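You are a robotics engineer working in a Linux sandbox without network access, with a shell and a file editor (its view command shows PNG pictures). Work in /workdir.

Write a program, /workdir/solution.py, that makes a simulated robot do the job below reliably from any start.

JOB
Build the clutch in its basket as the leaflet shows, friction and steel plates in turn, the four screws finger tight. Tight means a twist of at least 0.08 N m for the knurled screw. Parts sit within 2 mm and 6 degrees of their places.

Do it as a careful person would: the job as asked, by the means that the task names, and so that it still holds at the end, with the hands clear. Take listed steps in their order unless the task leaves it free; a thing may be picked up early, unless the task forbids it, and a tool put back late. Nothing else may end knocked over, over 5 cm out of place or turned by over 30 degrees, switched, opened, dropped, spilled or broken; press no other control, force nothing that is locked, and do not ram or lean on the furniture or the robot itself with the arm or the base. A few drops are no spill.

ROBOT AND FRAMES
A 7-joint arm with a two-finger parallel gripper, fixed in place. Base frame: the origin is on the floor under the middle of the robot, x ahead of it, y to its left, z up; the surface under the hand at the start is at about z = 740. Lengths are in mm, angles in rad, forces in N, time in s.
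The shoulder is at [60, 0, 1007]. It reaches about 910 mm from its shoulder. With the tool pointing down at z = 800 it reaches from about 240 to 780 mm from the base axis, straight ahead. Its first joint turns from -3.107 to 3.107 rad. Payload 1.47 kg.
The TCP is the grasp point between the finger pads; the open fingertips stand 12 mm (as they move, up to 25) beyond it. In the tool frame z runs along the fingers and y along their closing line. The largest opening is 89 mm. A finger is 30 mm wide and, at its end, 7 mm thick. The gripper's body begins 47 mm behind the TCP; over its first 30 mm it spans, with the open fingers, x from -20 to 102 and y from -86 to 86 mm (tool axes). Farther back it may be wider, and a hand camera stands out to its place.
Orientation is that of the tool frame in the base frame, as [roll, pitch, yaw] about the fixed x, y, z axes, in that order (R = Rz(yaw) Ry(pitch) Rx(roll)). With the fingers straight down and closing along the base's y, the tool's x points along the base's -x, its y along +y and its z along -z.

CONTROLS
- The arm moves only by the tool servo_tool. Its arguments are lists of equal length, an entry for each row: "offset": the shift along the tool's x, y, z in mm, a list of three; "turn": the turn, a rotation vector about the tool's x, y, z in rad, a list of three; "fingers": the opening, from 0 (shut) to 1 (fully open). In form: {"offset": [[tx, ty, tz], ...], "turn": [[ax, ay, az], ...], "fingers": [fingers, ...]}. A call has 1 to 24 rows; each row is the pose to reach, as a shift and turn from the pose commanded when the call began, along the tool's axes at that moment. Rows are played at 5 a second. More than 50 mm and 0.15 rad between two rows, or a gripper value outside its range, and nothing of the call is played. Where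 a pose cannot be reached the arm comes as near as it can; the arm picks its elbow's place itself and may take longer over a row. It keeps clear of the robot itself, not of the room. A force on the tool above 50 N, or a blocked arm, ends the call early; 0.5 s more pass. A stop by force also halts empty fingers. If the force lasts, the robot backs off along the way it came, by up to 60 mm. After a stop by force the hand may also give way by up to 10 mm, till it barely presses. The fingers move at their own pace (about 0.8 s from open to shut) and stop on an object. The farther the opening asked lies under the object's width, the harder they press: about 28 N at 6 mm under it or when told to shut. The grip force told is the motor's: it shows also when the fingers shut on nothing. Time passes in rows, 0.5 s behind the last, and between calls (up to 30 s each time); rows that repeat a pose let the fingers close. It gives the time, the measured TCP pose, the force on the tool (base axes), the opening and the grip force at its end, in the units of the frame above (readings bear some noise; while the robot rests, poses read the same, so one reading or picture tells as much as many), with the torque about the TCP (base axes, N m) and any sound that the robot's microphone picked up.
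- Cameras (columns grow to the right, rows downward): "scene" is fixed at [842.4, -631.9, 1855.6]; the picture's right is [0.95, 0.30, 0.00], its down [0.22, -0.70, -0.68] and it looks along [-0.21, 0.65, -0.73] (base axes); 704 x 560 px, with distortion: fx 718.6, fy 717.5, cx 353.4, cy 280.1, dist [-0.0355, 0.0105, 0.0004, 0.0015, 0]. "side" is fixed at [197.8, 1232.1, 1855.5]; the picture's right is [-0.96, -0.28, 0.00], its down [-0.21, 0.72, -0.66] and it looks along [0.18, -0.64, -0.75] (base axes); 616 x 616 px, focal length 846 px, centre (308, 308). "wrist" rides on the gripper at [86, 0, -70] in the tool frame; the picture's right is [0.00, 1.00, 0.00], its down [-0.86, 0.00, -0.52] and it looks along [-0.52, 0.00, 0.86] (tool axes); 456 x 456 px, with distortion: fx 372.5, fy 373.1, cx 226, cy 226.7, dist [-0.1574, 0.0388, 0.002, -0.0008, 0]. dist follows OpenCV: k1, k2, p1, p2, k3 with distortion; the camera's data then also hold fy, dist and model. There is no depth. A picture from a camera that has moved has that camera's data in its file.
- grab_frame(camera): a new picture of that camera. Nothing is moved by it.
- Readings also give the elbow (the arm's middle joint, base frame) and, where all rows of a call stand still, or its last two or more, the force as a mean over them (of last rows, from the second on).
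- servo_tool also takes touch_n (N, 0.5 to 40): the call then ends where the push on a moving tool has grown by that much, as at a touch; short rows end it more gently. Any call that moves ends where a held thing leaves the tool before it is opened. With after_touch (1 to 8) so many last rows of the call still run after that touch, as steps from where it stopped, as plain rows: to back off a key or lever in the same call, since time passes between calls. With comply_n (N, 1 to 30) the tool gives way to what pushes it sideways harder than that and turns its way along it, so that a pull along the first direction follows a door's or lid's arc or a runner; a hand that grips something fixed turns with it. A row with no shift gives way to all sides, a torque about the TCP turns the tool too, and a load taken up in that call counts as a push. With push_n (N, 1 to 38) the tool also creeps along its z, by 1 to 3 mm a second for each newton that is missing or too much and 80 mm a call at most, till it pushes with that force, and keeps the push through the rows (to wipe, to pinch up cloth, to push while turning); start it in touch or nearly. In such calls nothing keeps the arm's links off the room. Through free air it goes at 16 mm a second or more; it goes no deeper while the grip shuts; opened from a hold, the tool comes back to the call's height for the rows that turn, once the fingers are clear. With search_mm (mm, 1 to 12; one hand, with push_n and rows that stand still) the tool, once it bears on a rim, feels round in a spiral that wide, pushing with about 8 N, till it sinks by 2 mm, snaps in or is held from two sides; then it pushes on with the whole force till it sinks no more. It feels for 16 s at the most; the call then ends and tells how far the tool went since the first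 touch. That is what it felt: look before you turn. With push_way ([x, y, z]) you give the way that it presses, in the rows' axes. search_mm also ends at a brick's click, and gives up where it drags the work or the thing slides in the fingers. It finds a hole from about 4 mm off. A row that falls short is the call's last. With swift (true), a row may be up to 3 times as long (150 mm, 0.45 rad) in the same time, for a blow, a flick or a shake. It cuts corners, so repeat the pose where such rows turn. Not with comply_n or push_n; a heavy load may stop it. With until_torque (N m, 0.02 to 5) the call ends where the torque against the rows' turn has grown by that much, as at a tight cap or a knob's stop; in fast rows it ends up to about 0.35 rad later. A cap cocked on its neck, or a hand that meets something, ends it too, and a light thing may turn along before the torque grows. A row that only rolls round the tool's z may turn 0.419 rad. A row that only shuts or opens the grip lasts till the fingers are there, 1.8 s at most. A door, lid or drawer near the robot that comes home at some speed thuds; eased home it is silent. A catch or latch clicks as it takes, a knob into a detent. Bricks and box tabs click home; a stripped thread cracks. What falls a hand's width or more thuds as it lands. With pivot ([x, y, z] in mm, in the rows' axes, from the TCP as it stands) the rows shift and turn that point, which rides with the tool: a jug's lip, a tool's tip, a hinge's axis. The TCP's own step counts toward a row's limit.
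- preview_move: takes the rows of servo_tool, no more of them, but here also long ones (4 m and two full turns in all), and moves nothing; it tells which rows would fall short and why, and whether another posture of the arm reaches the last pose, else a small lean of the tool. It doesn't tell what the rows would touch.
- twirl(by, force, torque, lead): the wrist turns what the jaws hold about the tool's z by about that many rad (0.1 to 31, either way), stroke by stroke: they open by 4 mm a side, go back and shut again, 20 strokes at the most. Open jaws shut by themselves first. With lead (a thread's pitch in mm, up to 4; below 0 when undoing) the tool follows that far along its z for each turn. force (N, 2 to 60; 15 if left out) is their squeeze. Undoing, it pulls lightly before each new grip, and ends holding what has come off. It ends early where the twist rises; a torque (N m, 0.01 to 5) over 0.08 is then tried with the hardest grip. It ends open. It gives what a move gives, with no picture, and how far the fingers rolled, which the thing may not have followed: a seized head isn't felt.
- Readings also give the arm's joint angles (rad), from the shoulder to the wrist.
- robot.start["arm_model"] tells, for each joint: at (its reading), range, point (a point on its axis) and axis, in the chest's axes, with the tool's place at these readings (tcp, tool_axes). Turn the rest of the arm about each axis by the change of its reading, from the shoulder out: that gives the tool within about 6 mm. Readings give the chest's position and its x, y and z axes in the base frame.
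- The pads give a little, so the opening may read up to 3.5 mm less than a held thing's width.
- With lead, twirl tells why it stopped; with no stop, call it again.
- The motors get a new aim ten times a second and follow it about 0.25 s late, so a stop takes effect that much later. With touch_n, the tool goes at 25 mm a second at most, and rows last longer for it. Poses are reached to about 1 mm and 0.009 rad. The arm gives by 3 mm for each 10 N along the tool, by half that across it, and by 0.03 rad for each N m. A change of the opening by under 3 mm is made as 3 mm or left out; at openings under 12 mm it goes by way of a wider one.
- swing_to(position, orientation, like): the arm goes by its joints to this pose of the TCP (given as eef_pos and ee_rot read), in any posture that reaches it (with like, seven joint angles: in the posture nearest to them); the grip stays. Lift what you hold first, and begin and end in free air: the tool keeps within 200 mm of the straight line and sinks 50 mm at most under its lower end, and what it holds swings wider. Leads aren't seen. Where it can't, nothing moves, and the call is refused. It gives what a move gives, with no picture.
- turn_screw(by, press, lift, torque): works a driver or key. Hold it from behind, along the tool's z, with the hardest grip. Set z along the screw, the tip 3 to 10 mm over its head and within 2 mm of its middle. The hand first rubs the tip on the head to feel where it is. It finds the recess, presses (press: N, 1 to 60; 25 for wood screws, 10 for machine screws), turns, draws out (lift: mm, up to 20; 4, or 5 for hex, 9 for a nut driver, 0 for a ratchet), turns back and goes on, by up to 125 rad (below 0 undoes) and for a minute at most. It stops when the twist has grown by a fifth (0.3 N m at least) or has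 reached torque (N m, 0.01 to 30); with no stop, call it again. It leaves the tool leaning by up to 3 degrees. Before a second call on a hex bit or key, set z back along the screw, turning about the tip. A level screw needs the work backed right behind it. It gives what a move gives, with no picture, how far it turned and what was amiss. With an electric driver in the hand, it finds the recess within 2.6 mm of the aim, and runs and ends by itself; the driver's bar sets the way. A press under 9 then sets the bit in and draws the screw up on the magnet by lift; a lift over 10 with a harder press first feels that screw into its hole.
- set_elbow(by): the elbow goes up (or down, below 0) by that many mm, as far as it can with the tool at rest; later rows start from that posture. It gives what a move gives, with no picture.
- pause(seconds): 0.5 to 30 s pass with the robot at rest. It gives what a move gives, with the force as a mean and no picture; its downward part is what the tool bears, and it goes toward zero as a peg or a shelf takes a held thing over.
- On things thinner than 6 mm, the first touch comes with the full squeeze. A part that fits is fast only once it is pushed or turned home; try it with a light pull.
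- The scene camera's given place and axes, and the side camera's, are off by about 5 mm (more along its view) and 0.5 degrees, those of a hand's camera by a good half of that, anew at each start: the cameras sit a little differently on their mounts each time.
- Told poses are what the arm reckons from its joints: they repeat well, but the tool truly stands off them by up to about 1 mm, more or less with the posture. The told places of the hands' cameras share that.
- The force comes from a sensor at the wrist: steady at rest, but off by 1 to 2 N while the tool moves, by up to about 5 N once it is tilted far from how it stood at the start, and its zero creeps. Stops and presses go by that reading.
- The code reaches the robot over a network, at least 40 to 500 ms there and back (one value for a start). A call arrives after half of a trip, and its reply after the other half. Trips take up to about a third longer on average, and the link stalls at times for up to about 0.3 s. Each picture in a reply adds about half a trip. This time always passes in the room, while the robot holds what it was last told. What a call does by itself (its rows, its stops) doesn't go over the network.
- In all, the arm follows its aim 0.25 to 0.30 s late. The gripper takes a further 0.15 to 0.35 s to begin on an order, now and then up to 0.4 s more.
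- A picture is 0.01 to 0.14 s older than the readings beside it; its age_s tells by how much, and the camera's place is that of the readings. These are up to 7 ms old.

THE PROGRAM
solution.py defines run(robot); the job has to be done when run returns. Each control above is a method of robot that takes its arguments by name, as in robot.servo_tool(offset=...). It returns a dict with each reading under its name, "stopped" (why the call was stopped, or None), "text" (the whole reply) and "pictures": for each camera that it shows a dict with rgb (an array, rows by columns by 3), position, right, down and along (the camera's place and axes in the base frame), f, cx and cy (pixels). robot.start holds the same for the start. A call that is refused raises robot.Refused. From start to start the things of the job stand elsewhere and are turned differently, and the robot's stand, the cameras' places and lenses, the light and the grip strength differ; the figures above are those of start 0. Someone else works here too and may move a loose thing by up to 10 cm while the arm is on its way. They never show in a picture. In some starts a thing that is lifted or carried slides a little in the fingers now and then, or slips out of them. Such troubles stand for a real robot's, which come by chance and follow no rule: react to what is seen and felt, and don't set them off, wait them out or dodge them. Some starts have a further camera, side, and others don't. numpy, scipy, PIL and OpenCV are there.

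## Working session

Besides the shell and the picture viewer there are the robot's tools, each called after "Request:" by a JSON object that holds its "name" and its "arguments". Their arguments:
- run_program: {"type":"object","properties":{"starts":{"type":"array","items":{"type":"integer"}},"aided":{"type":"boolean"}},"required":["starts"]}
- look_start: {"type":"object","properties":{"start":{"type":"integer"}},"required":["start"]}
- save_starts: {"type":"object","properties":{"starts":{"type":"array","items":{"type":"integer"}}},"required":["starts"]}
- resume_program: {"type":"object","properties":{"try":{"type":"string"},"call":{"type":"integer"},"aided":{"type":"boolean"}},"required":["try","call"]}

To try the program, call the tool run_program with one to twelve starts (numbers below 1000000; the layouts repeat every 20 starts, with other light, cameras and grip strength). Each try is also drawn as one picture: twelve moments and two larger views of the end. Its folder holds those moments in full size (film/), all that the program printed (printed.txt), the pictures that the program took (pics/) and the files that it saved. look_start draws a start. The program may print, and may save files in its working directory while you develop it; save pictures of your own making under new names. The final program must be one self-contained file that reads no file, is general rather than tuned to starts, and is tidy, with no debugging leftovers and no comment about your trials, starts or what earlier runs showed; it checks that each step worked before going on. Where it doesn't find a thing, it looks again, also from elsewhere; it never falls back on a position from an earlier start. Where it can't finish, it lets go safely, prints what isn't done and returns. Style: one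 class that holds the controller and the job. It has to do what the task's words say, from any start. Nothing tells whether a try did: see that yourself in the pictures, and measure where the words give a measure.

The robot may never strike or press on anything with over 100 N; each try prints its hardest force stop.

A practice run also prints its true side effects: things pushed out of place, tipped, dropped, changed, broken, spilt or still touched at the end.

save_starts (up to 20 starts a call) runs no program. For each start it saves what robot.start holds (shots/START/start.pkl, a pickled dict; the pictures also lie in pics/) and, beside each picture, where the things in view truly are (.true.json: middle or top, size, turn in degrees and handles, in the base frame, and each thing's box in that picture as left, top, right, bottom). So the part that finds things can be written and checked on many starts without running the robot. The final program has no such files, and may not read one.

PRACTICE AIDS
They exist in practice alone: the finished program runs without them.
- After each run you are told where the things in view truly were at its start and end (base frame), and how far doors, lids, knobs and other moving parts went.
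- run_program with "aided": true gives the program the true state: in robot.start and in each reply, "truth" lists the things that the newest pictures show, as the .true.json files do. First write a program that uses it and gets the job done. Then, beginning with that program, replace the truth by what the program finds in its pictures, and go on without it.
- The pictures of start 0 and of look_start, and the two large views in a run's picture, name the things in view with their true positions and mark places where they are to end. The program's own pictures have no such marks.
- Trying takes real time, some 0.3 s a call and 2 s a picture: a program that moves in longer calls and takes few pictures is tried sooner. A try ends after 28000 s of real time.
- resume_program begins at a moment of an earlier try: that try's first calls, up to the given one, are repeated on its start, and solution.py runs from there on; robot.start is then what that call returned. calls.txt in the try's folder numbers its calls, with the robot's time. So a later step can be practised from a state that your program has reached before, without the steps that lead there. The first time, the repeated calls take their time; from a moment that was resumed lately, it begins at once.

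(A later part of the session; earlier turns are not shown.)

```bash
cd /workdir; cat src/c_view.py src/d_edges.py src/e_parts.py src/f_bench.py
```

```text
def hand_boxes(gap):
    """The gripper as boxes (x, y and z ranges) in the tool frame, the finger plates first."""
    g, tip = gap / 2, tip_length(gap)
    half = [(-15, 15, g, g + 7, tip - 42, tip),
            (-8, 8, g + 7, g + 12.5, tip - 42, tip - 13),
            (-13, 13, g, g + 19, tip - 55, tip - 37),
            (-13, 13, 0, g + 34, tip - 72, tip - 49),
            (-20, 20, 0, g + 42, -90, -50),
            (-38, 38, 0, 52, -150, -95),
            (20, 108, 0, 16, -104, -62),
            (-58, -20, 0, 24, -124, -83)]
    return np.array([box for x0, x1, y0, y1, z0, z1 in half
                     for box in ((x0, x1, y0, y1, z0, z1), (x0, x1, -y1, -y0, z0, z1))], float)


# ---------------------------------------------------------------- pictures

def make_view(picture, place, gap, mount):
    """A wrist picture without its distortion, with the told pose of the tool that took it."""
    focal, middle = picture["f"], (SIDE - 1) / 2
    lens = np.array([[focal, 0, picture["cx"]], [0, picture.get("fy", focal), picture["cy"]], [0, 0, 1]])
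    pinhole = np.array([[focal, 0, middle], [0, focal, middle], [0, 0, 1]])
    u, v = cv2.initUndistortRectifyMap(lens, np.array(picture.get("dist", [0.0] * 5), float), None,
                                       pinhole, (SIDE, SIDE), cv2.CV_32FC1)
    raw = np.asarray(picture["rgb"], np.float32)
    rgb = cv2.remap(raw, u, v, cv2.INTER_CUBIC, borderMode=cv2.BORDER_REPLICATE).clip(0, 255)
    left, _, right = np.linalg.svd(np.column_stack([picture["right"], picture["down"], picture["along"]]))
    tool = left @ right @ CAMERA_AXES.T
    view = Thing(rgb=rgb, tone=np.sqrt(blur(rgb, 0.6) + 10), pinhole=pinhole, tool=tool, place=place)
    set_mount(view, mount)
    hand = np.zeros((SIDE, SIDE), np.uint8)
    for box in hand_boxes(gap)[:8]:
        corners = np.stack(np.meshgrid(box[:2], box[2:4], box[4:]), -1).reshape(-1, 3)
        outline = cv2.convexHull(project(view, view.place + corners @ tool.T).round().astype(np.int32))
        cv2.fillConvexPoly(hand, outline, 1)
    inside = (u > 1) & (v > 1) & (u < raw.shape[1] - 2) & (v < raw.shape[0] - 2)
    view.seen = (inside & (grow(hand, 3) == 0)).astype(np.float32)
    view.field = edge_field(view.tone) * view.seen[..., None]
    return view


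def set_mount(view, mount):
    """Places the camera by its measured shift (mm) and turn (mrad) on the gripper."""
    view.eye = view.place + view.tool @ (CAMERA_AT + mount[:3])
    view.axes = view.tool @ turned(mount[3:] / 1000) @ CAMERA_AXES


def blur(image, sigma):
    return cv2.GaussianBlur(image, (0, 0), sigma)


def disc(radius):
    span = np.arange(-int(radius), int(radius) + 1)
    return (np.hypot(span[:, None], span) <= radius + 0.01).astype(np.uint8)


def grow(image, radius):
    return cv2.dilate(image, disc(radius))


def shrink(image, radius):
    return cv2.erode(image, disc(radius))


def ramp(value, low, high):
    return np.clip((value - low) / (high - low), 0, 1)


def project(view, points):
    local = (np.asarray(points, float) - view.eye) @ view.axes
    return local[..., :2] / np.maximum(local[..., 2:], 5.0) * view.pinhole[0, 0] + view.pinhole[:2, 2]


def rays(view, pixels):
    flat = (np.asarray(pixels, float) - view.pinhole[:2, 2]) / view.pinhole[0, 0]
    return unit(flat @ view.axes[:, :2].T + view.axes[:, 2])


def sample(image, pixels):
    flat = np.asarray(pixels, np.float32).reshape(-1, 2)
    padded = np.resize(flat, (-(-len(flat) // 256), 256, 2))
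    values = cv2.remap(image, padded, None, cv2.INTER_LINEAR).reshape(-1, *image.shape[2:])
    return values[:len(flat)].reshape(np.shape(pixels)[:-1] + image.shape[2:])


def make_chart(centre, half, step):
    """A square grid in the base's x (columns) and y (rows)."""
    count = 2 * int(half / step) + 1
    return Thing(corner=np.array(centre[:2], float) - (count - 1) / 2 * step, step=step, size=(count, count))


def chart_points(chart):
    return chart.corner + chart.step * np.stack(np.meshgrid(*map(np.arange, chart.size)), -1)


def chart_cells(chart, points):
    return (np.asarray(points)[..., :2] - chart.corner) / chart.step


def cell_of(chart, points):
    """Row and column of the chart's cell nearest to each point."""
    cells = np.rint(chart_cells(chart, points)).astype(int).clip(0, chart.size[0] - 1)
    return cells[..., 1], cells[..., 0]


def flatten(view, image, chart, z):
    """The picture as it would be if all it shows lay at height z."""
    corner = np.r_[chart.corner, z] - view.eye
    warp = view.pinhole @ view.axes.T @ np.array([[chart.step, 0, 0], [0, chart.step, 0], corner]).T
    return cv2.warpPerspective(image, warp, chart.size, flags=cv2.INTER_LINEAR | cv2.WARP_INVERSE_MAP)


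def mosaic(views, name, chart, z):
    """Mean over the views of one of their maps, laid on the level z; 0 where nothing is seen."""
    total = sum(flatten(v, getattr(v, name) * v.seen, chart, z) for v in views)
    return total / np.maximum(sum(flatten(v, v.seen, chart, z) for v in views), 0.5)


# ---------------------------------------------------------------- outlines
# An outline is an array of edge points with their directions: x, y, z, dx, dy, dz.

def arc(radius, z, count=48, middle=0.0, span=2 * np.pi):
    a = middle + ((np.arange(count) + 0.5) / count - 0.5) * span
    return np.column_stack([radius * np.cos(a), radius * np.sin(a), z + 0 * a, -np.sin(a), np.cos(a), 0 * a])


def segment(start, end, count):
    start, end = np.array(start, float), np.array(end, float)
    share = (np.arange(count)[:, None] + 0.5) / count
    return np.hstack([start + share * (end - start), np.tile(unit(end - start), (count, 1))])


def rectangle(half_x, half_y, z, spacing):
    corners = [(half_x, half_y, z), (-half_x, half_y, z), (-half_x, -half_y, z), (half_x, -half_y, z)]
    return np.vstack([segment(a, b, int(np.ceil(np.linalg.norm(np.subtract(a, b)) / spacing)))
                      for a, b in zip(corners, corners[1:] + corners[:1])])


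def moved(outline, shift=(0, 0, 0), yaw=0.0):
    return carried(outline, shift, about_z(yaw))


def carried(outline, place, axes):
    """An outline at a pose, or at each of several."""
    turn = np.swapaxes(axes, -1, -2)
    return np.concatenate([outline[:, :3] @ turn + np.asarray(place)[..., None, :], outline[:, 3:] @ turn], -1)


def around(outline, count, first=0.0):
    return np.vstack([moved(outline, yaw=first + 2 * np.pi * k / count) for k in range(count)])


def toothed(root, tip, width, z, count):
    """A rim of radius root with teeth that reach to radius tip, the first along x."""
    pitch = 2 * np.pi / count
    flanks = [segment((np.sqrt(root ** 2 - y * y), y, z), (np.sqrt(tip ** 2 - y * y), y, z), 2)
              for y in (width / 2, -width / 2)]
    between = arc(root, z, 4, pitch / 2, pitch - (width + 2) / root)
    return around(np.vstack([arc(tip, z, 3, 0, (width - 1) / tip), between] + flanks), count)


def edge_field(tone):
    """Doubled edge directions, of length near 1 on clear edges and near 0 on plain faces."""
    gx, gy = cv2.Sobel(tone, -1, 1, 0, scale=0.125), cv2.Sobel(tone, -1, 0, 1, scale=0.125)
    field = np.dstack([(gx * gx - gy * gy).sum(2), (2 * gx * gy).sum(2)])
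    return field / (np.linalg.norm(field, axis=2, keepdims=True) + 0.06)


def in_picture(view, outline):
    """Pixels and image normals of an outline."""
    pixels = project(view, outline[..., :3])
    along = unit(project(view, outline[..., :3] + 0.1 * outline[..., 3:]) - pixels)
    return pixels, along[..., ::-1] * [1, -1]


def doubled(normal):
    return np.stack([normal[..., 0] ** 2 - normal[..., 1] ** 2, 2 * normal[..., 0] * normal[..., 1]], -1)


def agreement(view, outline, shift=0.0):
    """For each point, how well the picture has an edge of the right direction there (-1 to 1)."""
    pixels, normal = in_picture(view, outline)
    return (sample(view.field, pixels + shift) * doubled(normal)).sum(-1)


def match(views, outline):
    """Mean agreement of the outline's visible points."""
    seen = sum(sample(v.seen, project(v, outline[..., :3])).sum(-1) for v in views)
    return sum(agreement(v, outline).sum(-1) for v in views) / np.maximum(seen, 0.6 * outline.shape[-2])


def best_shift(view, outline, pixels):
    span = np.arange(-pixels, pixels + 1)
    shifts = np.stack(np.meshgrid(span, span), -1).reshape(-1, 1, 2)
    return shifts[agreement(view, outline, shifts).sum(1).argmax(), 0]


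def edge_hits(view, outline, within, shift=0.0):
    """The strongest edge across each outline point: its pixel, normal and weight."""
    pixels, normal = in_picture(view, outline)
    pixels, steps = pixels + shift, np.arange(-within - 1, within + 1.01, 0.5)
    line = pixels[:, None] + steps[:, None] * normal[:, None]
    profile = sum(sample(view.tone, line + side * normal[:, None, ::-1] * [1, -1]) for side in (-1, 0, 1)) / 3
    slope, steps = np.linalg.norm(profile[:, 2:] - profile[:, :-2], axis=2), steps[1:-1]
    peaks = (slope[:, 1:-1] > slope[:, :-2]) & (slope[:, 1:-1] >= slope[:, 2:])
    merit = peaks * slope[:, 1:-1] * np.exp(-0.5 * (steps[1:-1] / within) ** 2)
    best, rows = merit.argmax(1) + 1, np.arange(len(pixels))
    before, top, after = (slope[rows, best + k] for k in (-1, 0, 1))
    offset = steps[best] + 0.25 * (before - after) / np.minimum(before - 2 * top + after, -1e-6)
    good = (merit.max(1) > 0.25) & (sample(view.seen, pixels) >= 0.99)
    return pixels + (good * offset)[:, None] * normal, normal, np.sqrt(good * np.minimum(top, 1.5))


def edge_misses(views, outline, hits):
    return np.concatenate([((project(v, outline[:, :3]) - pixels) * normal).sum(1) * weight
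                           for v, (pixels, normal, weight) in zip(views, hits)])


def fit_outline(views, outline, place, axes, lean=400.0, height=0.3, spin=0.5, stages=(2.5, 1.5, 1.5)):
    """Refines an outline's pose; lean, height and spin tie it to the one given."""
    change, tie = np.zeros(6), np.array([0.02, 0.02, height, lean, lean, spin])
    posed = lambda c: carried(outline, place + c[:3], turned(c[3:]) @ axes)
    for within in stages:
        hits = [edge_hits(view, posed(change), within) for view in views]
        change = least_squares(lambda c: np.r_[soft(edge_misses(views, posed(c), hits)), c * tie], change,
                               x_scale=[1, 1, 1, 0.02, 0.02, 0.02], max_nfev=8).x
    return Thing(place=place + change[:3], axes=turned(change[3:]) @ axes, match=match(views, posed(change)))


def soft(misses):
    """Misses as they count in a fit that heeds stray ones little."""
    return misses / (1 + (misses / 0.5) ** 2) ** 0.25


def best_yaw(views, outline, place, period, step=rad(1.5)):
    yaws = np.arange(0, period, step)
    return yaws[match(views, np.array([moved(outline, place, yaw) for yaw in yaws])).argmax()]


def ring_map(views, chart, z, radii):
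    """At each cell, how well circles of these radii about it, at height z, show in the pictures."""
    field, count = 0.0, 0.0
    for view in views:
        seen = shrink(flatten(view, view.seen, chart, z), 1)
        field = field + edge_field(flatten(view, view.tone, chart, z)) * seen[..., None]
        count = count + seen
    field = field / np.maximum(count, 0.7)[..., None]
    span = np.arange(-int(max(radii) / chart.step) - 2, int(max(radii) / chart.step) + 3)
    distance, angle = np.hypot(span, span[:, None]), np.arctan2(span[:, None], span)
    weight = sum(ramp(abs(distance - r / chart.step), 1, 0) for r in radii)
    kernels = (weight * np.cos(2 * angle) / weight.sum(), weight * np.sin(2 * angle) / weight.sum())
    return sum(cv2.filter2D(field[..., k].copy(), -1, kernels[k], borderType=cv2.BORDER_CONSTANT)
               for k in (0, 1))


def band_mean(image, chart, inner, outer):
    """Mean of a map over the ring between two radii about each cell."""
    span = np.arange(-int(outer / chart.step), int(outer / chart.step) + 1) * chart.step
    distance = np.hypot(span, span[:, None])
    kernel = ((distance >= inner) & (distance <= outer)).astype(np.float32)
    return cv2.filter2D(image, -1, kernel / kernel.sum(), borderType=cv2.BORDER_CONSTANT)


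def peaks_of(score, chart, least, apart, most):
    """Places and values of the highest peaks of a map."""
    score, found = score.copy(), []
    while len(found) < most and score.max() > least:
        row, column = np.unravel_index(score.argmax(), score.shape)
        found.append((chart.corner + chart.step * np.array([column, row]), float(score[row, column])))
        cv2.circle(score, (int(column), int(row)), int(apart / chart.step), -1.0, -1)
    return found


# ---------------------------------------------------------------- the parts' shapes, z from their foot

RIVETS = np.vstack([around(moved(arc(3.75, 45, 16), (42, 0, 0)), 6, rad(30)), arc(4.1, 64.9, 16)])
WALL = around(np.vstack([arc(r, 76.5, 6, rad(22.5), rad(30)) for r in (58.4, 62.2)]
                        + [segment((58, y, 76.5), (62, y, 76.5), 2) for y in (6.9, -6.9)]), 8)
BASE = np.vstack([rectangle(75, 75, 10, 8), around(moved(arc(6.2, 15, 8), (63, 63, 0)), 4)])
POST_TOPS = around(moved(np.vstack([arc(4.8, 42, 12), arc(3.1, 42, 8)]), (27, 0, 0)), 4, rad(45))
CUPS = around(moved(arc(8.9, 20, 16), (27, 0, 0)), 4, rad(45))


def flat_kind(outline, fold, radius, height, rim, colour, band, foot, count):
    """A flat part: rim is a level and the radii of circles there, band the radii that bear its colour."""
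    return Thing(outline=np.vstack(outline), fold=fold, radius=radius, height=height, rim=rim,
                 colour=colour, band=band, foot=foot, count=count)


FLAT = {
    "washer": flat_kind([arc(18.9, 3, 32), arc(11.1, 3, 24)], 0, 19, 3, (3, (11.1, 18.9)), "brass", (13, 17), 17, 1),
    "hub": flat_kind([arc(56.1, 4), arc(38.9, 24.5), toothed(45.6, 43.1, 9.3, 24.5, 12), POST_TOPS],
                     4, 56.5, 42, (24.5, (38.9, 44.5)), "plain", (8, 50), 0, 1),
    "friction plate": flat_kind([arc(46.1, 3, 64), toothed(57.3, 62.5, 12.4, 3, 8)],
                                8, 62.5, 3, (3, (46.1, 57.3)), "wood", (49, 55), 16, 4),
    "steel plate": flat_kind([arc(56.5, 2, 64), toothed(46.3, 43.6, 8.6, 2, 12)],
                             12, 56.5, 2, (2, (45.5, 56.5)), "plain", (49, 54), 16, 3),
    "bearing": flat_kind([arc(11.9, 5, 28), arc(5.65, 5, 16)], 0, 12, 5, (5, (5.65, 11.9)), "plain", (7, 10.5), 27, 1),
    "pressure plate": flat_kind([arc(56.3, 20), CUPS, arc(11.7, 30, 16), arc(6.4, 30, 12)],
                                4, 56.5, 30, (20, (56.3,)), "red", (38, 53), 6, 1),
}


def paint(view, grey):
    """Adds maps (0 to 1) of the materials to a view; grey is the table's colour."""
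    logs = np.log(blur(view.rgb, 0.9) + 6) - np.log(grey + 6).astype(np.float32)
    red, blue, light = logs[..., 0] - logs[..., 1], logs[..., 2] - logs[..., 1], logs.mean(2)
    view.light = light
    view.plain = ramp(np.hypot(red, blue), 0.2, 0.1)
    view.metal = view.plain * ramp(light, 0.1, 0.3)
    steel = ramp(red + blue, 0.025, 0.08) * ramp(blue, -0.03, 0.01) * ramp(light, 0.1, -0.1)
    dark = ramp(cv2.morphologyEx(light, cv2.MORPH_CLOSE, np.ones((51, 51))) - light, 0.25, 0.5)
    steel = np.maximum(steel, dark * ramp(red, -0.03, 0.0) * ramp(blue, -0.12, -0.04) * ramp(light, -0.2, -0.4))
    view.steel = shrink(grow(blur(steel, 0.7), 4), 4)
    view.red = ramp(red, 0.55, 0.8) * ramp(blue, -0.4, -0.25)
    view.wood = ramp(red, 0.08, 0.16) * ramp(blue, -0.12, -0.22)
    view.brass = ramp(red + blue, -0.25, -0.4) * ramp(red, 0.0, 0.1)


def table_grey(view):
    """The commonest colour among the dull ones."""
    rgb = view.rgb[view.seen > 0]
    dull = rgb[(np.ptp(rgb, axis=1) < 0.27 * rgb.max(1)) & (rgb.max(1) > 40)]
    counts, edges = np.histogram(dull.mean(1), np.arange(30, 230, 10))
    level = edges[np.convolve(counts, [1, 2, 1], "same").argmax()] + 5
    return np.median(dull[abs(dull.mean(1) - level) < 15], axis=0)


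def spot_basket(view, table):
    """Rough place of the basket: the best round wall of its size with a dark base about it."""
    chart = make_chart(view.eye + view.axes[:, 2] * (view.eye[2] - table), 450, 1.5)
    bright = band_mean(mosaic([view], "metal", chart, table + 60), chart, 15, 38)
    walls = ring_map([view], chart, table + 76.5, (58.4, 62.2)) * ramp(bright, 0.2, 0.5)
    return [np.r_[place, table] for place, _ in peaks_of(walls, chart, 0.25, 50, 3)]


def calibrate(views, place):
    """Fits the basket's pose and the camera's mount together; returns both and the match."""
    rim = moved(np.vstack([arc(58.4, 76.5), arc(62.2, 76.5), arc(4.1, 64.9, 16)]), place)
    shifts = [best_shift(view, rim, 24) for view in views]
    whole = np.vstack([RIVETS, WALL, BASE])
    yaws = np.arange(0, np.pi, rad(1.5))
    turns = np.array([moved(whole, place, yaw) for yaw in yaws])
    yaw = yaws[sum(agreement(view, turns, shift).sum(1) for view, shift in zip(views, shifts)).argmax()]
    first, tie, results = np.r_[place, yaw, np.zeros(6)], np.r_[0, 0, 0.05, 0, [0.2] * 3, [0.1] * 3], []

    def placed(outline, state):
        for view in views:
            set_mount(view, state[4:])
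        return moved(outline, state[:3], state[3])

    for lead, turn in ((RIVETS, 0), (RIVETS, np.pi / 2), (whole, 0)):
        state = first + turn * np.eye(10)[3]
        for outline, pixels, within in ((lead, 22, 3), (lead, 5, 2), (whole, 0, 3), (whole, 0, 2), (whole, 0, 1.5)):
            now = placed(outline, state)
            hits = [edge_hits(view, now, within, best_shift(view, now, pixels)) for view in views]
            state = least_squares(lambda s: np.r_[edge_misses(views, placed(outline, s), hits), (s - first) * tie],
                                  state, loss="soft_l1", f_scale=0.4, x_scale="jac", max_nfev=20).x
        results.append((state[:4], state[4:], match(views, placed(whole, state))))
    return max(results, key=lambda result: result[2])


# ---------------------------------------------------------------- the bench

def local_grid(chart, half, yaw):
    """Coordinates along and across yaw of the cells of a square kernel."""
    span = np.arange(-int(half / chart.step), int(half / chart.step) + 1) * chart.step
    return span * np.cos(yaw) + span[:, None] * np.sin(yaw), span[:, None] * np.cos(yaw) - span * np.sin(yaw)


def best_turned(image, chart, kernel, half, yaws, least, apart, most, allowed=1.0):
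    """Places and yaws at which a kernel, a function of local x and y, answers best."""
    scores = []
    for yaw in yaws:
        weights = kernel(*local_grid(chart, half, yaw)).astype(np.float32)
        scores.append(cv2.filter2D(image, -1, 2 * weights / abs(weights).sum(), borderType=cv2.BORDER_CONSTANT))
    turn = np.argmax(scores, axis=0)
    return [(place, yaws[turn[cell_of(chart, place)]])
            for place, _ in peaks_of(np.max(scores, axis=0) * allowed, chart, least, apart, most)]


def find_blocks(views, basket, facing):
    """The two boards and the two racks, each with its place, yaw, half sizes and height."""
    chart = make_chart(basket, 600, 2.0)
    wood, blocks = mosaic(views, "wood", chart, basket[2] + 10), []
    for half, heights in (((147.5, 131.7), (6,)), ((150, 24), (8, 20))):

        def border(x, y):
            outside = np.maximum(abs(x) - half[0], abs(y) - half[1])
            return -np.clip(outside / 2, -1, 1) * (abs(outside) < 6)

        for place, yaw in best_turned(wood, chart, border, 215, facing + rad(np.arange(-8, 8.1)), 0.5, 150, 2):
            fits = [fit_outline(views, rectangle(*half, height, 12), np.r_[place, basket[2]], about_z(yaw),
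                                lean=1e4, height=50, stages=(3, 2)) for height in heights]
            best = int(np.argmax([fit.match for fit in fits]))
            blocks.append(Thing(place=fits[best].place, axes=fits[best].axes, half=half, height=heights[best]))
    return blocks


def find_leaflet(views, basket, facing):
    """Middle and yaw of the leaflet's foot, a long edge behind the basket with bright paper beyond it."""
    chart = make_chart(basket + 250 * heading(facing), 450, 2.0)
    plain = mosaic(views, "plain", chart, basket[2])
    light, near = mosaic(views, "light", chart, basket[2]), (plain > 0.7).astype(np.float32)
    contrast = near * np.clip(light - blur(light * near, 5) / (blur(near, 5) + 1e-3), -0.25, 0.25)
    behind = (chart_points(chart) - basket[:2]) @ heading(facing)[:2] > 110
    found = best_turned(contrast, chart, lambda x, y: np.sign(x) * (abs(x) < 6) * (abs(y) < 212), 215,
                        facing + rad(np.arange(-45, 45.1, 1)), 0.12, 50, 1, behind)
    return Thing(place=found[0][0], yaw=found[0][1]) if found else None


# ---------------------------------------------------------------- flat parts

def fit_flat(views, name, place, axes=None, **ties):
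    """Measures a flat part near a pose; its match tells how well it shows."""
    kind = FLAT[name]
    if axes is None:
        rims = np.vstack([arc(radius, kind.rim[0]) for radius in kind.rim[1]])
        place = fit_outline(views, rims, place, np.eye(3), height=1.0, stages=(3, 2)).place
        axes = about_z(best_yaw(views, kind.outline, place, 2 * np.pi / kind.fold) if kind.fold else 0.0)
    return Thing(name=name, **vars(fit_outline(views, kind.outline, place, axes, **ties)))


def find_flat(views, name, chart, feet, most, allowed=1.0):
    """Parts of one kind within a chart, their foot at one of several heights; the best first."""
    kind, found = FLAT[name], []
    for foot in feet:
        level, radii = kind.rim
        colour = band_mean(mosaic(views, kind.colour, chart, foot + level), chart, *kind.band)
        score = ring_map(views, chart, foot + level, radii) * ramp(colour, 0.3, 0.7) * allowed
        for place, _ in peaks_of(score, chart, 0.3, kind.radius, most + 1):
            found.append(fit_flat(views, name, np.r_[place, foot]))
    return apart([part for part in found if part.match > 0.45], kind.radius)[:most]


def colour_share(views, kind, place):
    """How much a flat part's own colour shows where it should."""
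    points = arc(np.mean(kind.band), kind.rim[0])[:, :3] + place
    return np.mean([sample(getattr(view, kind.colour), project(view, points)) for view in views])


def apart(parts, distance):
    """The best matches, without those that lie on a better one."""
    kept = []
    for part in sorted(parts, key=lambda part: -part.match):
        if all(np.linalg.norm(part.place[:2] - other.place[:2]) > distance for other in kept):
            kept.append(part)
    return kept
```

```bash
cd /workdir; cat src/g_rods.py src/h_plan.py
```

```text
# ---------------------------------------------------------------- springs, screws and the pin
# A rod is a stack of drums (from, to, radius) about its axis, which points up once it is built in.
# Its holds are the drums by which it may be gripped; slope is the rise of its axis as it lies.

def rod_kind(drums, colour, holds, extra=(), coiled=False, slope=0.0):
    """Edge points and body points (x, y, z, side area, end area) in axes whose x faces the camera."""
    edges, body = list(extra), []
    for low, high, radius in drums:
        edges += [arc(radius, z, int(3.5 * radius)) for z in (low, high)]
        edges += [segment((0, y, low), (0, y, high), int((high - low) / 1.8) + 1) for y in (radius, -radius)]
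        across = (np.arange(int(radius)) + 0.5) / int(radius) * 2 * radius - radius
        along = segment((0, 0, low), (0, 0, high), int((high - low) / 2) + 1)[:, 2]
        cell = 2 * radius / len(across)
        body += [(0, y, z, cell * (high - low) / len(along), 0) for y in across for z in along]
        body += [(x, y, z, 0, cell ** 2) for x in across for y in across for z in (low, high)
                 if np.hypot(x, y) < radius]
    kind = Thing(drums=np.array(drums, float), colour=colour, holds=holds, coiled=coiled, slope=slope,
                 edges=np.vstack(edges), body=np.array(body), slants=np.linspace(-1, 1, 81))
    weights = [rod_weights(kind, slant) for slant in kind.slants]
    kind.edge_weights, kind.body_weights = (np.array(w) for w in zip(*weights))
    return kind


def hidden(points, drums, sight):
    """Which points lie behind one of the drums, as seen along sight (which has no y)."""
    x, y, z = points[:, :1], points[:, 1:2], points[:, 2:3]
    width = np.sqrt(np.maximum((drums[:, 2] - 0.15) ** 2 - y * y, 0))
    ends = np.sort([(drums[:, 0] + 0.1 - z) / sight[2], (drums[:, 1] - 0.1 - z) / sight[2]], axis=0)
    enter = np.maximum(np.maximum((-width - x) / sight[0], ends[0]), 0)
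    return np.minimum((width - x) / sight[0], ends[1]) > enter + 0.05


def rod_weights(kind, slant):
    """Seen length of each edge point and seen area of each body point; slant is the cosine to the axis."""
    sight = np.array([np.sqrt(1.0001 - slant ** 2), 0, slant + 1e-4])
    length = np.linalg.norm(np.cross(kind.edges[:, 3:], sight), axis=1)
    side_line = abs(kind.edges[:, 5]) > 0.9
    edges = length * ~hidden(kind.edges, kind.drums, sight).any(1)
    edges *= np.where(side_line, 1.0, 0.4 + 0.6 * np.maximum(abs(slant), abs(kind.edges[:, 4])))
    if kind.coiled:
        edges *= ramp(abs(slant), 0.5, 0.85)
    x, z = kind.body[:, 0], kind.body[:, 2]
    own = np.argmax((kind.drums[:, 0] <= z[:, None]) & (z[:, None] <= kind.drums[:, 1])
                    & (np.hypot(x, kind.body[:, 1])[:, None] < kind.drums[:, 2]), axis=1)
    covered = hidden(kind.body, kind.drums, sight) & (own[:, None] != np.arange(len(kind.drums)))
    outer_half = x * slant * (z - kind.drums[own, :2].mean(1)) <= 0
    area = kind.body[:, 3] * sight[0] + kind.body[:, 4] * abs(slant) * outer_half
    return edges, area * ~covered.any(1)


ROD = {
    "spring": rod_kind([(-14.5, 14.5, 8.3)], "steel", [(-14.5, 14.5, 8.3)],
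                       extra=[arc(6.2, z, 22) for z in (-14.5, 14.5)], coiled=True),
    "screw": rod_kind([(-10.5, 0.5, 2.45), (0.5, 2.5, 8.4), (2.5, 10.5, 7.8)], "brass",
                      [(-10.5, 0.5, 2.45), (0.5, 10.5, 8.1)], extra=[arc(2.3, 10.5, 10)], slope=-0.052),
    "pin": rod_kind([(-23, -7, 4), (-7, -4, 11), (-4, 23, 4.8)], "steel", [(-4, 23, 4.8)]),
}


def rod_in_view(kind, view, places, axes):
    """For several poses of a rod: its edges and body in the base frame, with their weights."""
    sight = unit(view.eye - places)
    slant = (sight * axes).sum(1)
    side = unit(np.cross(axes, sight + [1e-5, 2e-5, 0]))
    frames = np.stack([np.cross(side, axes), side, axes], 1)
    row = np.rint((slant + 1) * 40).astype(int)
    edges = np.concatenate([kind.edges[:, :3] @ frames + places[:, None], kind.edges[:, 3:] @ frames], 2)
    return edges, kind.edge_weights[row], kind.body[:, :3] @ frames + places[:, None], kind.body_weights[row]


def rod_score(kind, views, places, axes):
    """How much of the pictures each pose explains, and the most that it could."""
    score, full = 0.0, 0.0
    for view in views:
        edges, lengths, body, areas = rod_in_view(kind, view, places, axes)
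        pixels = project(view, body)
        seen = sample(view.seen, pixels)
        lengths = lengths * sample(view.seen, project(view, edges[..., :3]))
        score = score + (lengths * (agreement(view, edges) - EDGE_COST)).sum(1)
        score = score + AREA_WORTH * (areas * seen * (sample(getattr(view, kind.colour), pixels) - 0.4)).sum(1)
        full = full + (1 - EDGE_COST) * lengths.sum(1) + AREA_WORTH * 0.6 * (areas * seen).sum(1)
    return score, np.maximum(full, 30)


EDGE_COST, AREA_WORTH = 0.2, 0.3


def rod_directions(kind):
    rings = [(0, 24), (15, 24), (35, 16), (62, 8), (90, 1)]
    if not kind.coiled:
        rings += [(-rise, count) for rise, count in rings[1:]]
    return np.array([np.cos(rad(rise)) * heading(2 * np.pi * k / count) + np.sin(rad(rise)) * UP
                     for rise, count in rings for k in range(count // 2 if kind.coiled and not rise else count)])


def underside(kind, axes):
    """How far a rod reaches below its middle."""
    rise = np.asarray(axes)[..., 2:]
    level = np.sqrt(np.maximum(1 - rise ** 2, 0))
    return np.max([kind.drums[:, 2] * level - kind.drums[:, end] * rise for end in (0, 1)], axis=(0, -1))


def scan_rod(kind, views, near, within, axes, floor):
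    """For each direction, the place within a box about near where the rod fits best, and its score."""
    spans = [np.arange(-size, size + 0.1, 1.0) for size in within]
    places = near + np.stack(np.meshgrid(*spans), -1).reshape(-1, 3)
    scores = np.zeros((len(axes), len(places)), np.float32)
    for view in views:
        middle, cells = project(view, near), project(view, places)
        half = int(25 * view.pinhole[0, 0] / np.linalg.norm(near - view.eye) * 1.2)
        reach_px = int(abs(cells - middle).max()) + 2
        corner = np.rint(middle).astype(int) - reach_px - half
        colour = (getattr(view, kind.colour) - 0.4) * view.seen * AREA_WORTH
        maps = cv2.warpAffine(np.dstack([blur(view.field, 0.8), colour]), np.c_[np.eye(2), -corner],
                              (2 * (reach_px + half) + 1,) * 2)
        edges, lengths, body, areas = rod_in_view(kind, view, np.tile(near, (len(axes), 1)), axes)
        pixels, normal = in_picture(view, edges)
        spots = np.rint(np.concatenate([pixels, project(view, body)], 1) - middle + half).astype(int).clip(0, 2 * half)
        values = np.zeros(spots.shape[:2] + (3,), np.float32)
        values[:, :len(kind.edges), :2] = lengths[..., None] * doubled(normal)
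        values[:, len(kind.edges):, 2] = areas
        for i in range(len(axes)):
            template = np.zeros((2 * half + 1, 2 * half + 1, 3), np.float32)
            np.add.at(template, (spots[i, :, 1], spots[i, :, 0]), values[i])
            answer = cv2.matchTemplate(maps, template, cv2.TM_CCORR)
            scores[i] += sample(answer, cells - corner - half) - 0.5 * EDGE_COST * lengths[i].sum()
    scores[places[:, 2] - underside(kind, axes)[:, None] < floor - 3] = -np.inf
    return places[scores.argmax(1)], scores.max(1)


def climb(score, state, steps, rounds=9, tries=60):
    """Random search for the best state, in narrowing steps."""
    random = np.random.default_rng(0)
    for _ in range(rounds):
        states = state + steps * np.vstack([np.zeros(len(state)), random.normal(size=(tries, len(state)))])
        order = np.argsort(-score(states))
        states = np.array([states[order[0]], states[order[:6]].mean(0)])
        state, steps = states[score(states).argmax()], steps * 0.75
    return state


def rod_axes(axis):
    """Axes with z along a rod and y level."""
    side = unit(np.cross(UP, axis)) if abs(axis[2]) < 0.9999 else np.array([0.0, 1.0, 0.0])
    return np.column_stack([np.cross(side, axis), side, axis])


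def rod_at(name, views, place, axis):
    score, full = rod_score(ROD[name], views, place[None], axis[None])
    return Thing(name=name, place=place, axes=rod_axes(axis), score=score[0], match=score[0] / full[0])


def sunk(kind, states, floor):
    """How far poses (place and axis) reach into the floor, beyond what may be an error of the pictures."""
    return np.maximum(floor - 1 - states[:, 2] + underside(kind, unit(states[:, 3:6])), 0)


def refine_rod(name, views, place, axis, floor, turn=0.12):
    score = lambda s: rod_score(ROD[name], views, s[:, :3], unit(s[:, 3:]))[0] - 20 * sunk(ROD[name], s, floor)
    state = climb(score, np.r_[place, axis], np.r_[[0.6] * 3, [turn] * 3])
    return rod_at(name, views, state[:3], unit(state[3:]))


def coil_match(views, states):
    """How well the wire of a spring shows, for states of place, axis and turn about the axis."""
    turns = np.arange(0, 7.01, 1 / 20)
    height = np.interp(turns, [0, 1, 6, 7], [-13.9, -11.7, 11.7, 13.9])[:, None]
    axis = unit(states[:, None, 3:6])
    first = unit(np.cross(axis, UP))
    angle = (2 * np.pi * turns + states[:, 6:])[..., None]
    outward = np.cos(angle) * first + np.sin(angle) * np.cross(axis, first)
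    wire = states[:, None, :3] + 7.3 * outward + height * axis
    along, total = unit(np.gradient(wire, axis=1)), 0.0
    for view in views:
        sight = unit(view.eye - wire)
        across = unit(np.cross(along, sight))
        weight = ramp((outward * sight).sum(-1), -0.6, -0.2)
        shown = sum(agreement(view, np.concatenate([wire + side * across, along], -1)) for side in (1.1, -1.1)) / 2
        total = total + (weight * shown).sum(1) / weight.sum(1)
    return total / len(views)


def refine_coil(views, rod, floor):
    """A spring seen from the side gives its slope away only by its wire."""
    level = unit(rod.axes[:, 2] * [1, 1, 0])
    score = lambda states: coil_match(views, states) - 0.05 * sunk(ROD["spring"], states, floor)
    states = np.array([climb(score, np.r_[rod.place, unit(level + rise * UP), turn],
                             np.array([0.5, 0.5, 0.7, 0.04, 0.04, 0.1, 0.5]), 7, 36)
                       for rise in (-0.3, 0, 0.3, rod.axes[2, 2]) for turn in np.arange(4) * np.pi / 2])
    best = states[score(states).argmax()]
    return rod_at("spring", views, best[:3], unit(best[3:6]))


def fit_rod(views, names, near, floor, within=(9, 9, 18)):
    """The kind and pose of rod that explain the pictures best around a place."""
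    fits = []
    for name in names:
        axes = rod_directions(ROD[name])
        places, scores = scan_rod(ROD[name], views, near, within, axes, floor)
        for _ in range(3):
            best = scores.argmax()
            fits.append(refine_rod(name, views, places[best], axes[best], floor))
            scores[axes @ axes[best] > np.cos(rad(25))] = -np.inf
    rod = max(fits, key=lambda fit: fit.score)
    if ROD[rod.name].coiled and abs(rod.axes[2, 2]) < 0.8:
        rod = refine_coil(views, rod, floor)
    axis, slope = rod.axes[:, 2], ROD[rod.name].slope
    if abs(axis[2]) > np.cos(rad(7)):
        return refine_rod(rod.name, views, rod.place, UP * np.sign(axis[2]), floor, turn=0)
    if abs(axis[2] - slope) < 0.08:
        return rod_at(rod.name, views, rod.place, unit(unit(axis * [1, 1, 0]) + slope * UP))
    return rod


def beside(view, solids):
    """1 in the pixels that these solids leave free."""
    mask = np.zeros((SIDE, SIDE), np.uint8)
    for points in solids:
        cv2.fillConvexPoly(mask, cv2.convexHull(project(view, points).round().clip(-2000, 2000).astype(np.int32)), 1)
    return 1 - grow(mask, 3)


def blank_out(view, solids):
    """A copy of a view in which these solids have lost their colour."""
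    kept = beside(view, solids)
    return Thing(**{**vars(view), "steel": view.steel * kept, "brass": view.brass * kept})


def mask_out(view, solids):
    """A copy of a view in which these solids hide what lies behind them."""
    kept = beside(view, solids)
    return Thing(**{**vars(view), "seen": view.seen * kept, "field": view.field * kept[..., None]})


def spot_rods(views, chart, table, colour, allowed):
    """Places where the pictures agree on a lump of this colour and of a rod's size."""
    x, y = local_grid(chart, 27, 0)
    sectors = [((abs(np.hypot(x, y) - 23) < 3) & (abs(wrap(np.arctan2(y, x) - side, np.pi)) < 0.25)).astype(np.float32)
               for side in np.arange(8) * np.pi / 8]
    heights, lumps = table + np.array([7, 15, 23, 31, 41]), []
    for z in heights:
        share = mosaic(views, colour, chart, z)
        around_it = np.max([cv2.filter2D(share, -1, sector / sector.sum()) for sector in sectors], axis=0)
        lumps.append(band_mean(share, chart, 0, 7) - 0.5 * around_it)
    level = np.argmax(lumps, axis=0)
    return [Thing(name=colour, place=np.r_[place, heights[level[cell_of(chart, place)]]], match=value)
            for place, value in peaks_of(np.max(lumps, axis=0) * allowed, chart, 0.3, 24, 10)]


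# ---------------------------------------------------------------- second looks

def refit_level(view, part):
    """A part as one picture shows it, if it has kept its height and its attitude."""
    if part.name in FLAT:
        return fit_flat([view], part.name, part.place, part.axes, lean=1e4, height=30, spin=1e3, stages=(4, 2, 1.5))
    axis = part.axes[:, 2]
    score = lambda places: rod_score(ROD[part.name], [view], places, np.tile(axis, (len(places), 1)))[0]
    return rod_at(part.name, [view], climb(score, part.place, np.array([1.2, 1.2, 0])), axis)


def refit_held(view, part, sags):
    """A part in the fingers, which may have swung between their faces or slid along one of the sags."""
    if part.name in FLAT:
        fits = [fit_flat([view], part.name, part.place + view.tool @ [x, 0, z], part.axes,
                         lean=15, height=0.4, stages=(5, 3, 1.5, 1.5)) for x in (0, -3, 3) for z in (0, -3, 3, -6, 6)]
        return max(fits, key=lambda fit: fit.match - 0.01 * np.linalg.norm(fit.place - part.place))
    hinge, axis = view.tool[:, 1], part.axes[:, 2]
    across = unit(np.cross(hinge, part.place - view.eye))

    def pose(states):
        shift, side, swing = np.split(states, 3, axis=-1)
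        return part.place + shift * across + side * hinge, np.cos(swing) * axis + np.sin(swing) * np.cross(hinge, axis)

    def score(states):
        doubt = abs(states[:, 0]) + (states[:, 1] / 0.4) ** 2 + 18 * np.minimum(abs(states[:, 2]) / 0.1, 1)
        return rod_score(ROD[part.name], [view], *pose(states))[0] - doubt

    states = np.array([(shift, 0, swing) for shift in np.arange(-8, 8.1, 0.5) for swing in np.arange(-6, 7) * 0.1])
    state = states[score(states).argmax()]
    state = climb(score, state, np.array([0.4, 0.2, 0.05 * (state[2] != 0)]))
    found = rod_at(part.name, [view], *pose(state))
    found.axes = turned(hinge * state[2]) @ part.axes
    sag = max(sags, key=lambda way: state[0] * way @ across)
    if abs(state[0]) > 1 and np.sign(state[0]) * sag @ across > 0.4:
        found.place = found.place + state[0] * (sag / (sag @ across) - across)
    return found


# ---------------------------------------------------------------- obstacles
# A solid is a set of points; it stands for the column under them, up to the highest.

MARGINS = (0, 1, 2, 4, 7)
HEADROOM = np.array([0.7, 1.1, 1.5, 2.0])
COMFORT = np.array([0.0, 0.6, 0.9, 1.0])


def drum(radius, z, x=0.0, y=0.0):
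    return arc(radius, z, 12 + int(radius))[:, :3] + [x, y, 0]


def slab(half_x, half_y, z, x=0.0, y=0.0):
    return np.array([(x + i * half_x, y + j * half_y, z) for i in (-1, 1) for j in (-1, 1)], float)


def posed(solids, thing):
    return [points @ thing.axes.T + thing.place for points in solids]


def basket_solids(basket):
    wall = [arc(r, 76.5, 3, a, rad(7.5))[:, :3] for a in rad(np.arange(0, 360, 5)) for r in (58.4, 62.2)]
    return posed([slab(75, 75, 10), drum(68.5, 40), drum(59, 45), drum(10.1, 65)]
                 + [drum(6.5, 15, x, y) for x in (-63, 63) for y in (-63, 63)]
                 + [np.vstack(pair) for pair in zip(wall[::2], wall[1::2])], basket)


def block_solids(block):
    if block.height == 6:
        extras = [slab(60, 3.8, 16, x, y + side) for x in (-78, 78) for y in (-73, 73) for side in (-27.5, 27.5)]
    elif block.height == 8:
        extras = [drum(5.2, 20, x) for x in (-129, -79, -29, 21)] + [slab(3, 23, 17, x) for x in (83, 107)]
    else:
        extras = [drum(8, 27, 126), drum(5, 33, 126)]
    return posed([slab(*block.half, block.height)] + extras, block)


def leaflet_solids(leaflet, table):
    steps = [slab(30, 225, 12 + 1.9 * back, back + 15) for back in range(0, 150, 10)]
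    return posed(steps, Thing(place=np.r_[leaflet.place, table], axes=about_z(leaflet.yaw)))


def part_solids(part):
    if part.name in ROD:
        return posed([np.vstack([drum(radius, low), drum(radius, high)])
                      for low, high, radius in ROD[part.name].drums], part)
    if part.name not in FLAT:
        return [drum(16, 20) + part.place]
    posts = [(x, y) for x in (-19.1, 19.1) for y in (-19.1, 19.1)]
    shapes = {"hub": [drum(56.1, 4), drum(45.6, 24.5)] + [drum(4.8, 42, *post) for post in posts],
              "pressure plate": [np.vstack([drum(56.3, 20), drum(36, 0)]), drum(11.8, 30)]}
    kind = FLAT[part.name]
    return posed(shapes.get(part.name, [np.vstack([drum(kind.radius, z) for z in (0, kind.height)])]), part)


def make_terrain(centre, table, solids):
    """Heights of all that stands on the table, widened by each of the margins."""
    chart = make_chart(centre, 640, 1.0)
    heights = np.full(chart.size, table, np.float32)
    for points in sorted(solids, key=lambda points: points[:, 2].max()):
        hull = cv2.convexHull(np.rint(8 * chart_cells(chart, points)).astype(np.int32))
        cv2.fillConvexPoly(heights, hull, float(points[:, 2].max()), shift=3)
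    return Thing(chart=chart, heights=np.array([grow(heights, margin) for margin in MARGINS]),
                 wide=cv2.dilate(heights, np.ones((33, 33))))


def finger_profile(gap):
    """The rim of a finger's face, as x and z in the tool frame."""
    tip, a = tip_length(gap), rad(np.arange(0, 91, 22.5))
    half = np.vstack([np.c_[np.arange(1, 12, 2), np.full(6, tip)],
                      np.c_[11.5 + 3.5 * np.sin(a), tip - 3.5 + 3.5 * np.cos(a)],
                      np.c_[np.full(15, 15), tip - np.arange(5.5, 42, 2.5)]])
    return np.vstack([half[::-1] * [-1, 1], half])


def hand_points(*gaps):
    """Points on the hand for all openings between these: close ones on the fingers, sparse ones behind."""
    boxes = np.array([hand_boxes(gap) for gap in gaps])
    boxes = np.stack([boxes[..., ::2].min(0), boxes[..., 1::2].max(0)], -1)[::2]
    spaced = lambda low, high, step: np.linspace(low, high, int((high - low) / step) + 2)
    profile, groups = finger_profile(max(gaps, key=tip_length)), []
    for i, (x, y, z) in enumerate(np.vstack([boxes, [[(-50, 50), (0, 50), (-300, -150)]]])):
        step = 3 if i < 2 else 9 if i < len(boxes) else 16
        if i:
            profile = np.array([(a, b) for a in spaced(*x, step) for b in spaced(*z, step) if a in x or b == z[1]])
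        groups.append([(a, side * b, c) for a, c in profile for b in spaced(*y, step) for side in (1, -1)])
    return Thing(close=np.vstack(groups[:2]), sparse=np.vstack(groups[2:]))


def sinking(heights, chart, points, places, axes):
    """For each pose, how far the lowest of the points lies under the heights."""
    world = points @ np.swapaxes(axes, 1, 2) + places[:, None]
    rows, columns = cell_of(chart, world)
    return (heights[..., rows, columns] - world[..., 2]).max(-1)


def lift_needed(terrain, hand, places, axes):
    """For each margin and pose, how far the hand has to be raised to be clear."""
    close = sinking(terrain.heights[:-1], terrain.chart, hand.close, places, axes) + HEADROOM[:, None]
    return np.maximum(close, sinking(terrain.heights[-1], terrain.chart, hand.sparse, places, axes) + 5)


def hidden_share(terrain, point, eye):
    """How much of the sight of a small thing is blocked, from 0 to 1."""
    starts = point + np.vstack([drum(7, 0)[::4], [0, 0, 7]])
    lines = starts[:, None] + np.arange(2, 160, 2)[:, None] * unit(eye - point)
    return ramp((terrain.heights[0][cell_of(terrain.chart, lines)] > lines[..., 2]).sum(1), 0, 8).mean()


# ---------------------------------------------------------------- grips
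# A grip is the tool's pose in the part's axes, with the openings: width, before, to hold, to let go.

def flat_grips(name):
    width, free, hold, release, tips, level, offsets = {
        "washer": (37.8, 47, 30, 45, (-2.5, 0.8), 2, [0]),
        "hub": (63.6, 73, 50, 71, (28,), 36, [45]),
        "friction plate": (None, -7, 5, -3, (-2.8, 0.8), 1.5, range(0, 45, 9)),
        "steel plate": (73.2, -5, 5, -3, (-3.0, 0.8), 1, range(-10, 16, 5)),
        "bearing": (23.8, 33, 16, 29, (-1.5, 0.8), 3, [0]),
        "pressure plate": (23.6, 34, 12, 29, (21.5,), 26, range(0, 90, 15))}[name]
    inside, grips = free < 0, []
    for tilt in (0, 12, 24, 36, 42, 48, 54, 60):
        for rank, tip in enumerate(tips):
            for offset in offsets:
                off_tooth = abs(offset) / 30 if name == "steel plate" else 0
                if off_tooth and tilt < 24:
                    continue
                axes, gap = tool_axes(0, rad(tilt)), width or 75
                rim = np.insert(finger_profile(gap), 1, 0, axis=1) @ axes.T
                chord = rim[rim[:, 2] < rim[:, 2].min() + level - tip + 0.5, 0]
                gap = width or 2 * np.sqrt(46.1 ** 2 - (np.ptp(chord) / 2) ** 2) - 14
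                rim = np.insert(finger_profile(gap + 2 * inside), 1, 0, axis=1) @ axes.T
                place = np.array([-(chord.min() + chord.max()) / 2, 0, tip - rim[:, 2].min()])
                grips.append(Thing(place=about_z(rad(offset)) @ place, axes=about_z(rad(offset)) @ axes,
                                   width=gap, free=free + inside * gap, hold=hold + inside * gap + 7 * off_tooth,
                                   release=release + inside * gap, inside=inside,
                                   merit=-tilt / (30 if inside else 60) - rank - off_tooth))
    return grips


def pad_depth(points, gap):
    """How far points (x and z in the tool frame) lie within the face of a finger."""
    x, z = abs(points[..., 0]) - 11.5, points[..., 1] - tip_length(gap) + 3.5
    return 3.5 - np.hypot(np.maximum(x, 0), np.maximum(z, 0)) - np.minimum(np.maximum(x, z), 0)


def rod_grips(name):
    drums, grips = ROD[name].drums, []
    x, z = (g.ravel() for g in np.meshgrid(np.arange(-12, 12.1, 3), np.arange(-12, 16, 1.5)))
    for low, high, radius in ROD[name].holds:
        width = 2 * radius
        middles = np.c_[x, tip_length(width) + z]
        for tilt in rad(np.arange(-180, 180, 10)):
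            along, across = np.array([np.sin(tilt), -np.cos(tilt)]), np.array([np.cos(tilt), np.sin(tilt)])
            span = np.arange(low + 0.25, high, 0.5) - (low + high) / 2
            depth = pad_depth(middles[:, None] + span[:, None] * along, width)
            contact = 0.5 * ramp(depth, 0, 3.5).sum(1)
            room = np.full(len(middles), 3.0)
            for other in drums[drums[:, 2] > radius + 1]:
                face = np.array([(s - (low + high) / 2) * along + r * across for s in np.linspace(*other[:2], 5)
                                 for r in np.linspace(-other[2], other[2], 9)])
                room = np.minimum(room, -pad_depth(middles[:, None] + face, width).max(1))
            enough = min(9, (0.75 if radius > 3 else 0.55) * (high - low))
            merits = 3 * np.minimum(contact / enough - 1, 0) + 0.4 * (room - 3) - 0.01 * abs(x)
            for i in np.flatnonzero((contact > 0.5 * enough) & (room > 0.8) & (contact < 2.1 * enough)):
                axes = tool_axes(0, tilt)
                grips.append(Thing(place=(low + high) / 2 * UP - axes @ np.insert(middles[i], 1, 0), axes=axes,
                                   width=width, free=max(width + 7, 13), hold=max(width - 8, 0),
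                                   release=max(width + 5, 13), inside=False, merit=merits[i]))
    return grips


def like_poses(part):
    """The axes in which a part would look the same."""
    fold = (FLAT[part.name].fold if part.name in FLAT else 0) or 24
    turns = np.array([about_z(2 * np.pi * k / fold) for k in range(fold)])
    if part.name == "spring":
        turns = np.vstack([turns, turns * [1, -1, -1]])
    return part.axes @ turns


def best_pose(scene, hand, grip, place, poses, slack, hint):
    """The best way to bring a grip to a part in one of these poses, at most slack above it; or None."""
    axes = poses @ grip.axes
    places = place + poses @ grip.place
    usable = (abs(axes[:, 2, 1]) < 0.2) & (axes[:, 2, 2] < 0.05) & (axes[:, 2, 0] > -0.65)
    if not usable.any():
        return None
    axes, places, poses = axes[usable], places[usable], poses[usable]
    lifts = np.maximum(lift_needed(scene.terrain, hand, places, axes), 0)
    yaws = wrap(np.arctan2(axes[:, 0, 1], -axes[:, 1, 1]) - bearing(place))
    tilts = np.arctan2(axes[:, 2, 0], -axes[:, 2, 2])
    merits = COMFORT[:, None] - 0.03 * lifts - 0.04 * abs(yaws) - 0.15 * np.maximum(-tilts, tilts - 0.6).clip(0)
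    for shunned in scene.shunned:
        alike = (axes * shunned.axes).sum((1, 2)) > 2.85
        merits -= 0.7 * alike * (np.linalg.norm(places - shunned.place, axis=1) < 20)
    merits[lifts > slack] = -np.inf
    for i in np.argsort(-merits.max(0)):
        if merits[:, i].max() <= hint:
            break
        key = (*np.round(np.r_[yaws[i], tilts[i]], 1), *np.round(place / 10))
        lift = lifts[merits[:, i].argmax(), i]
        if key not in scene.unreached and all(posture(scene.arm, places[i] + up * UP, axes[i]) is not None
                                              for up in (0, 25)):
            return Thing(place=places[i], axes=axes[i], pose=poses[i], lift=lift, merit=merits[:, i].max())
        scene.unreached.add(key)
    return None


def plan_move(scene, part, grips, goals):
    """The best grip that takes a part from where it is to one of the goals; or None."""
    best, hands, poses = Thing(merit=-np.inf, grip=None), {}, like_poses(part)
    for grip in sorted(grips, key=lambda grip: -grip.merit) if goals else []:
        spare = best.merit - grip.merit
        if spare > 1.85:
            break
        if grip.width not in hands:
            hands[grip.width] = hand_points(grip.width, grip.free), hand_points(grip.width, grip.release)
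        pick = best_pose(scene, hands[grip.width][0], grip, part.place, poses, scene.leeway, spare - 1)
        for goal in goals if pick else []:
            put = best_pose(scene, hands[grip.width][1], grip, goal.place, goal.poses, goal.slack,
                            best.merit - grip.merit - pick.merit + goal.cost)
            if put:
                best = Thing(merit=grip.merit + pick.merit + put.merit - goal.cost, grip=grip, pick=pick, put=put,
                             goal=goal)
    return best if best.grip else None
```

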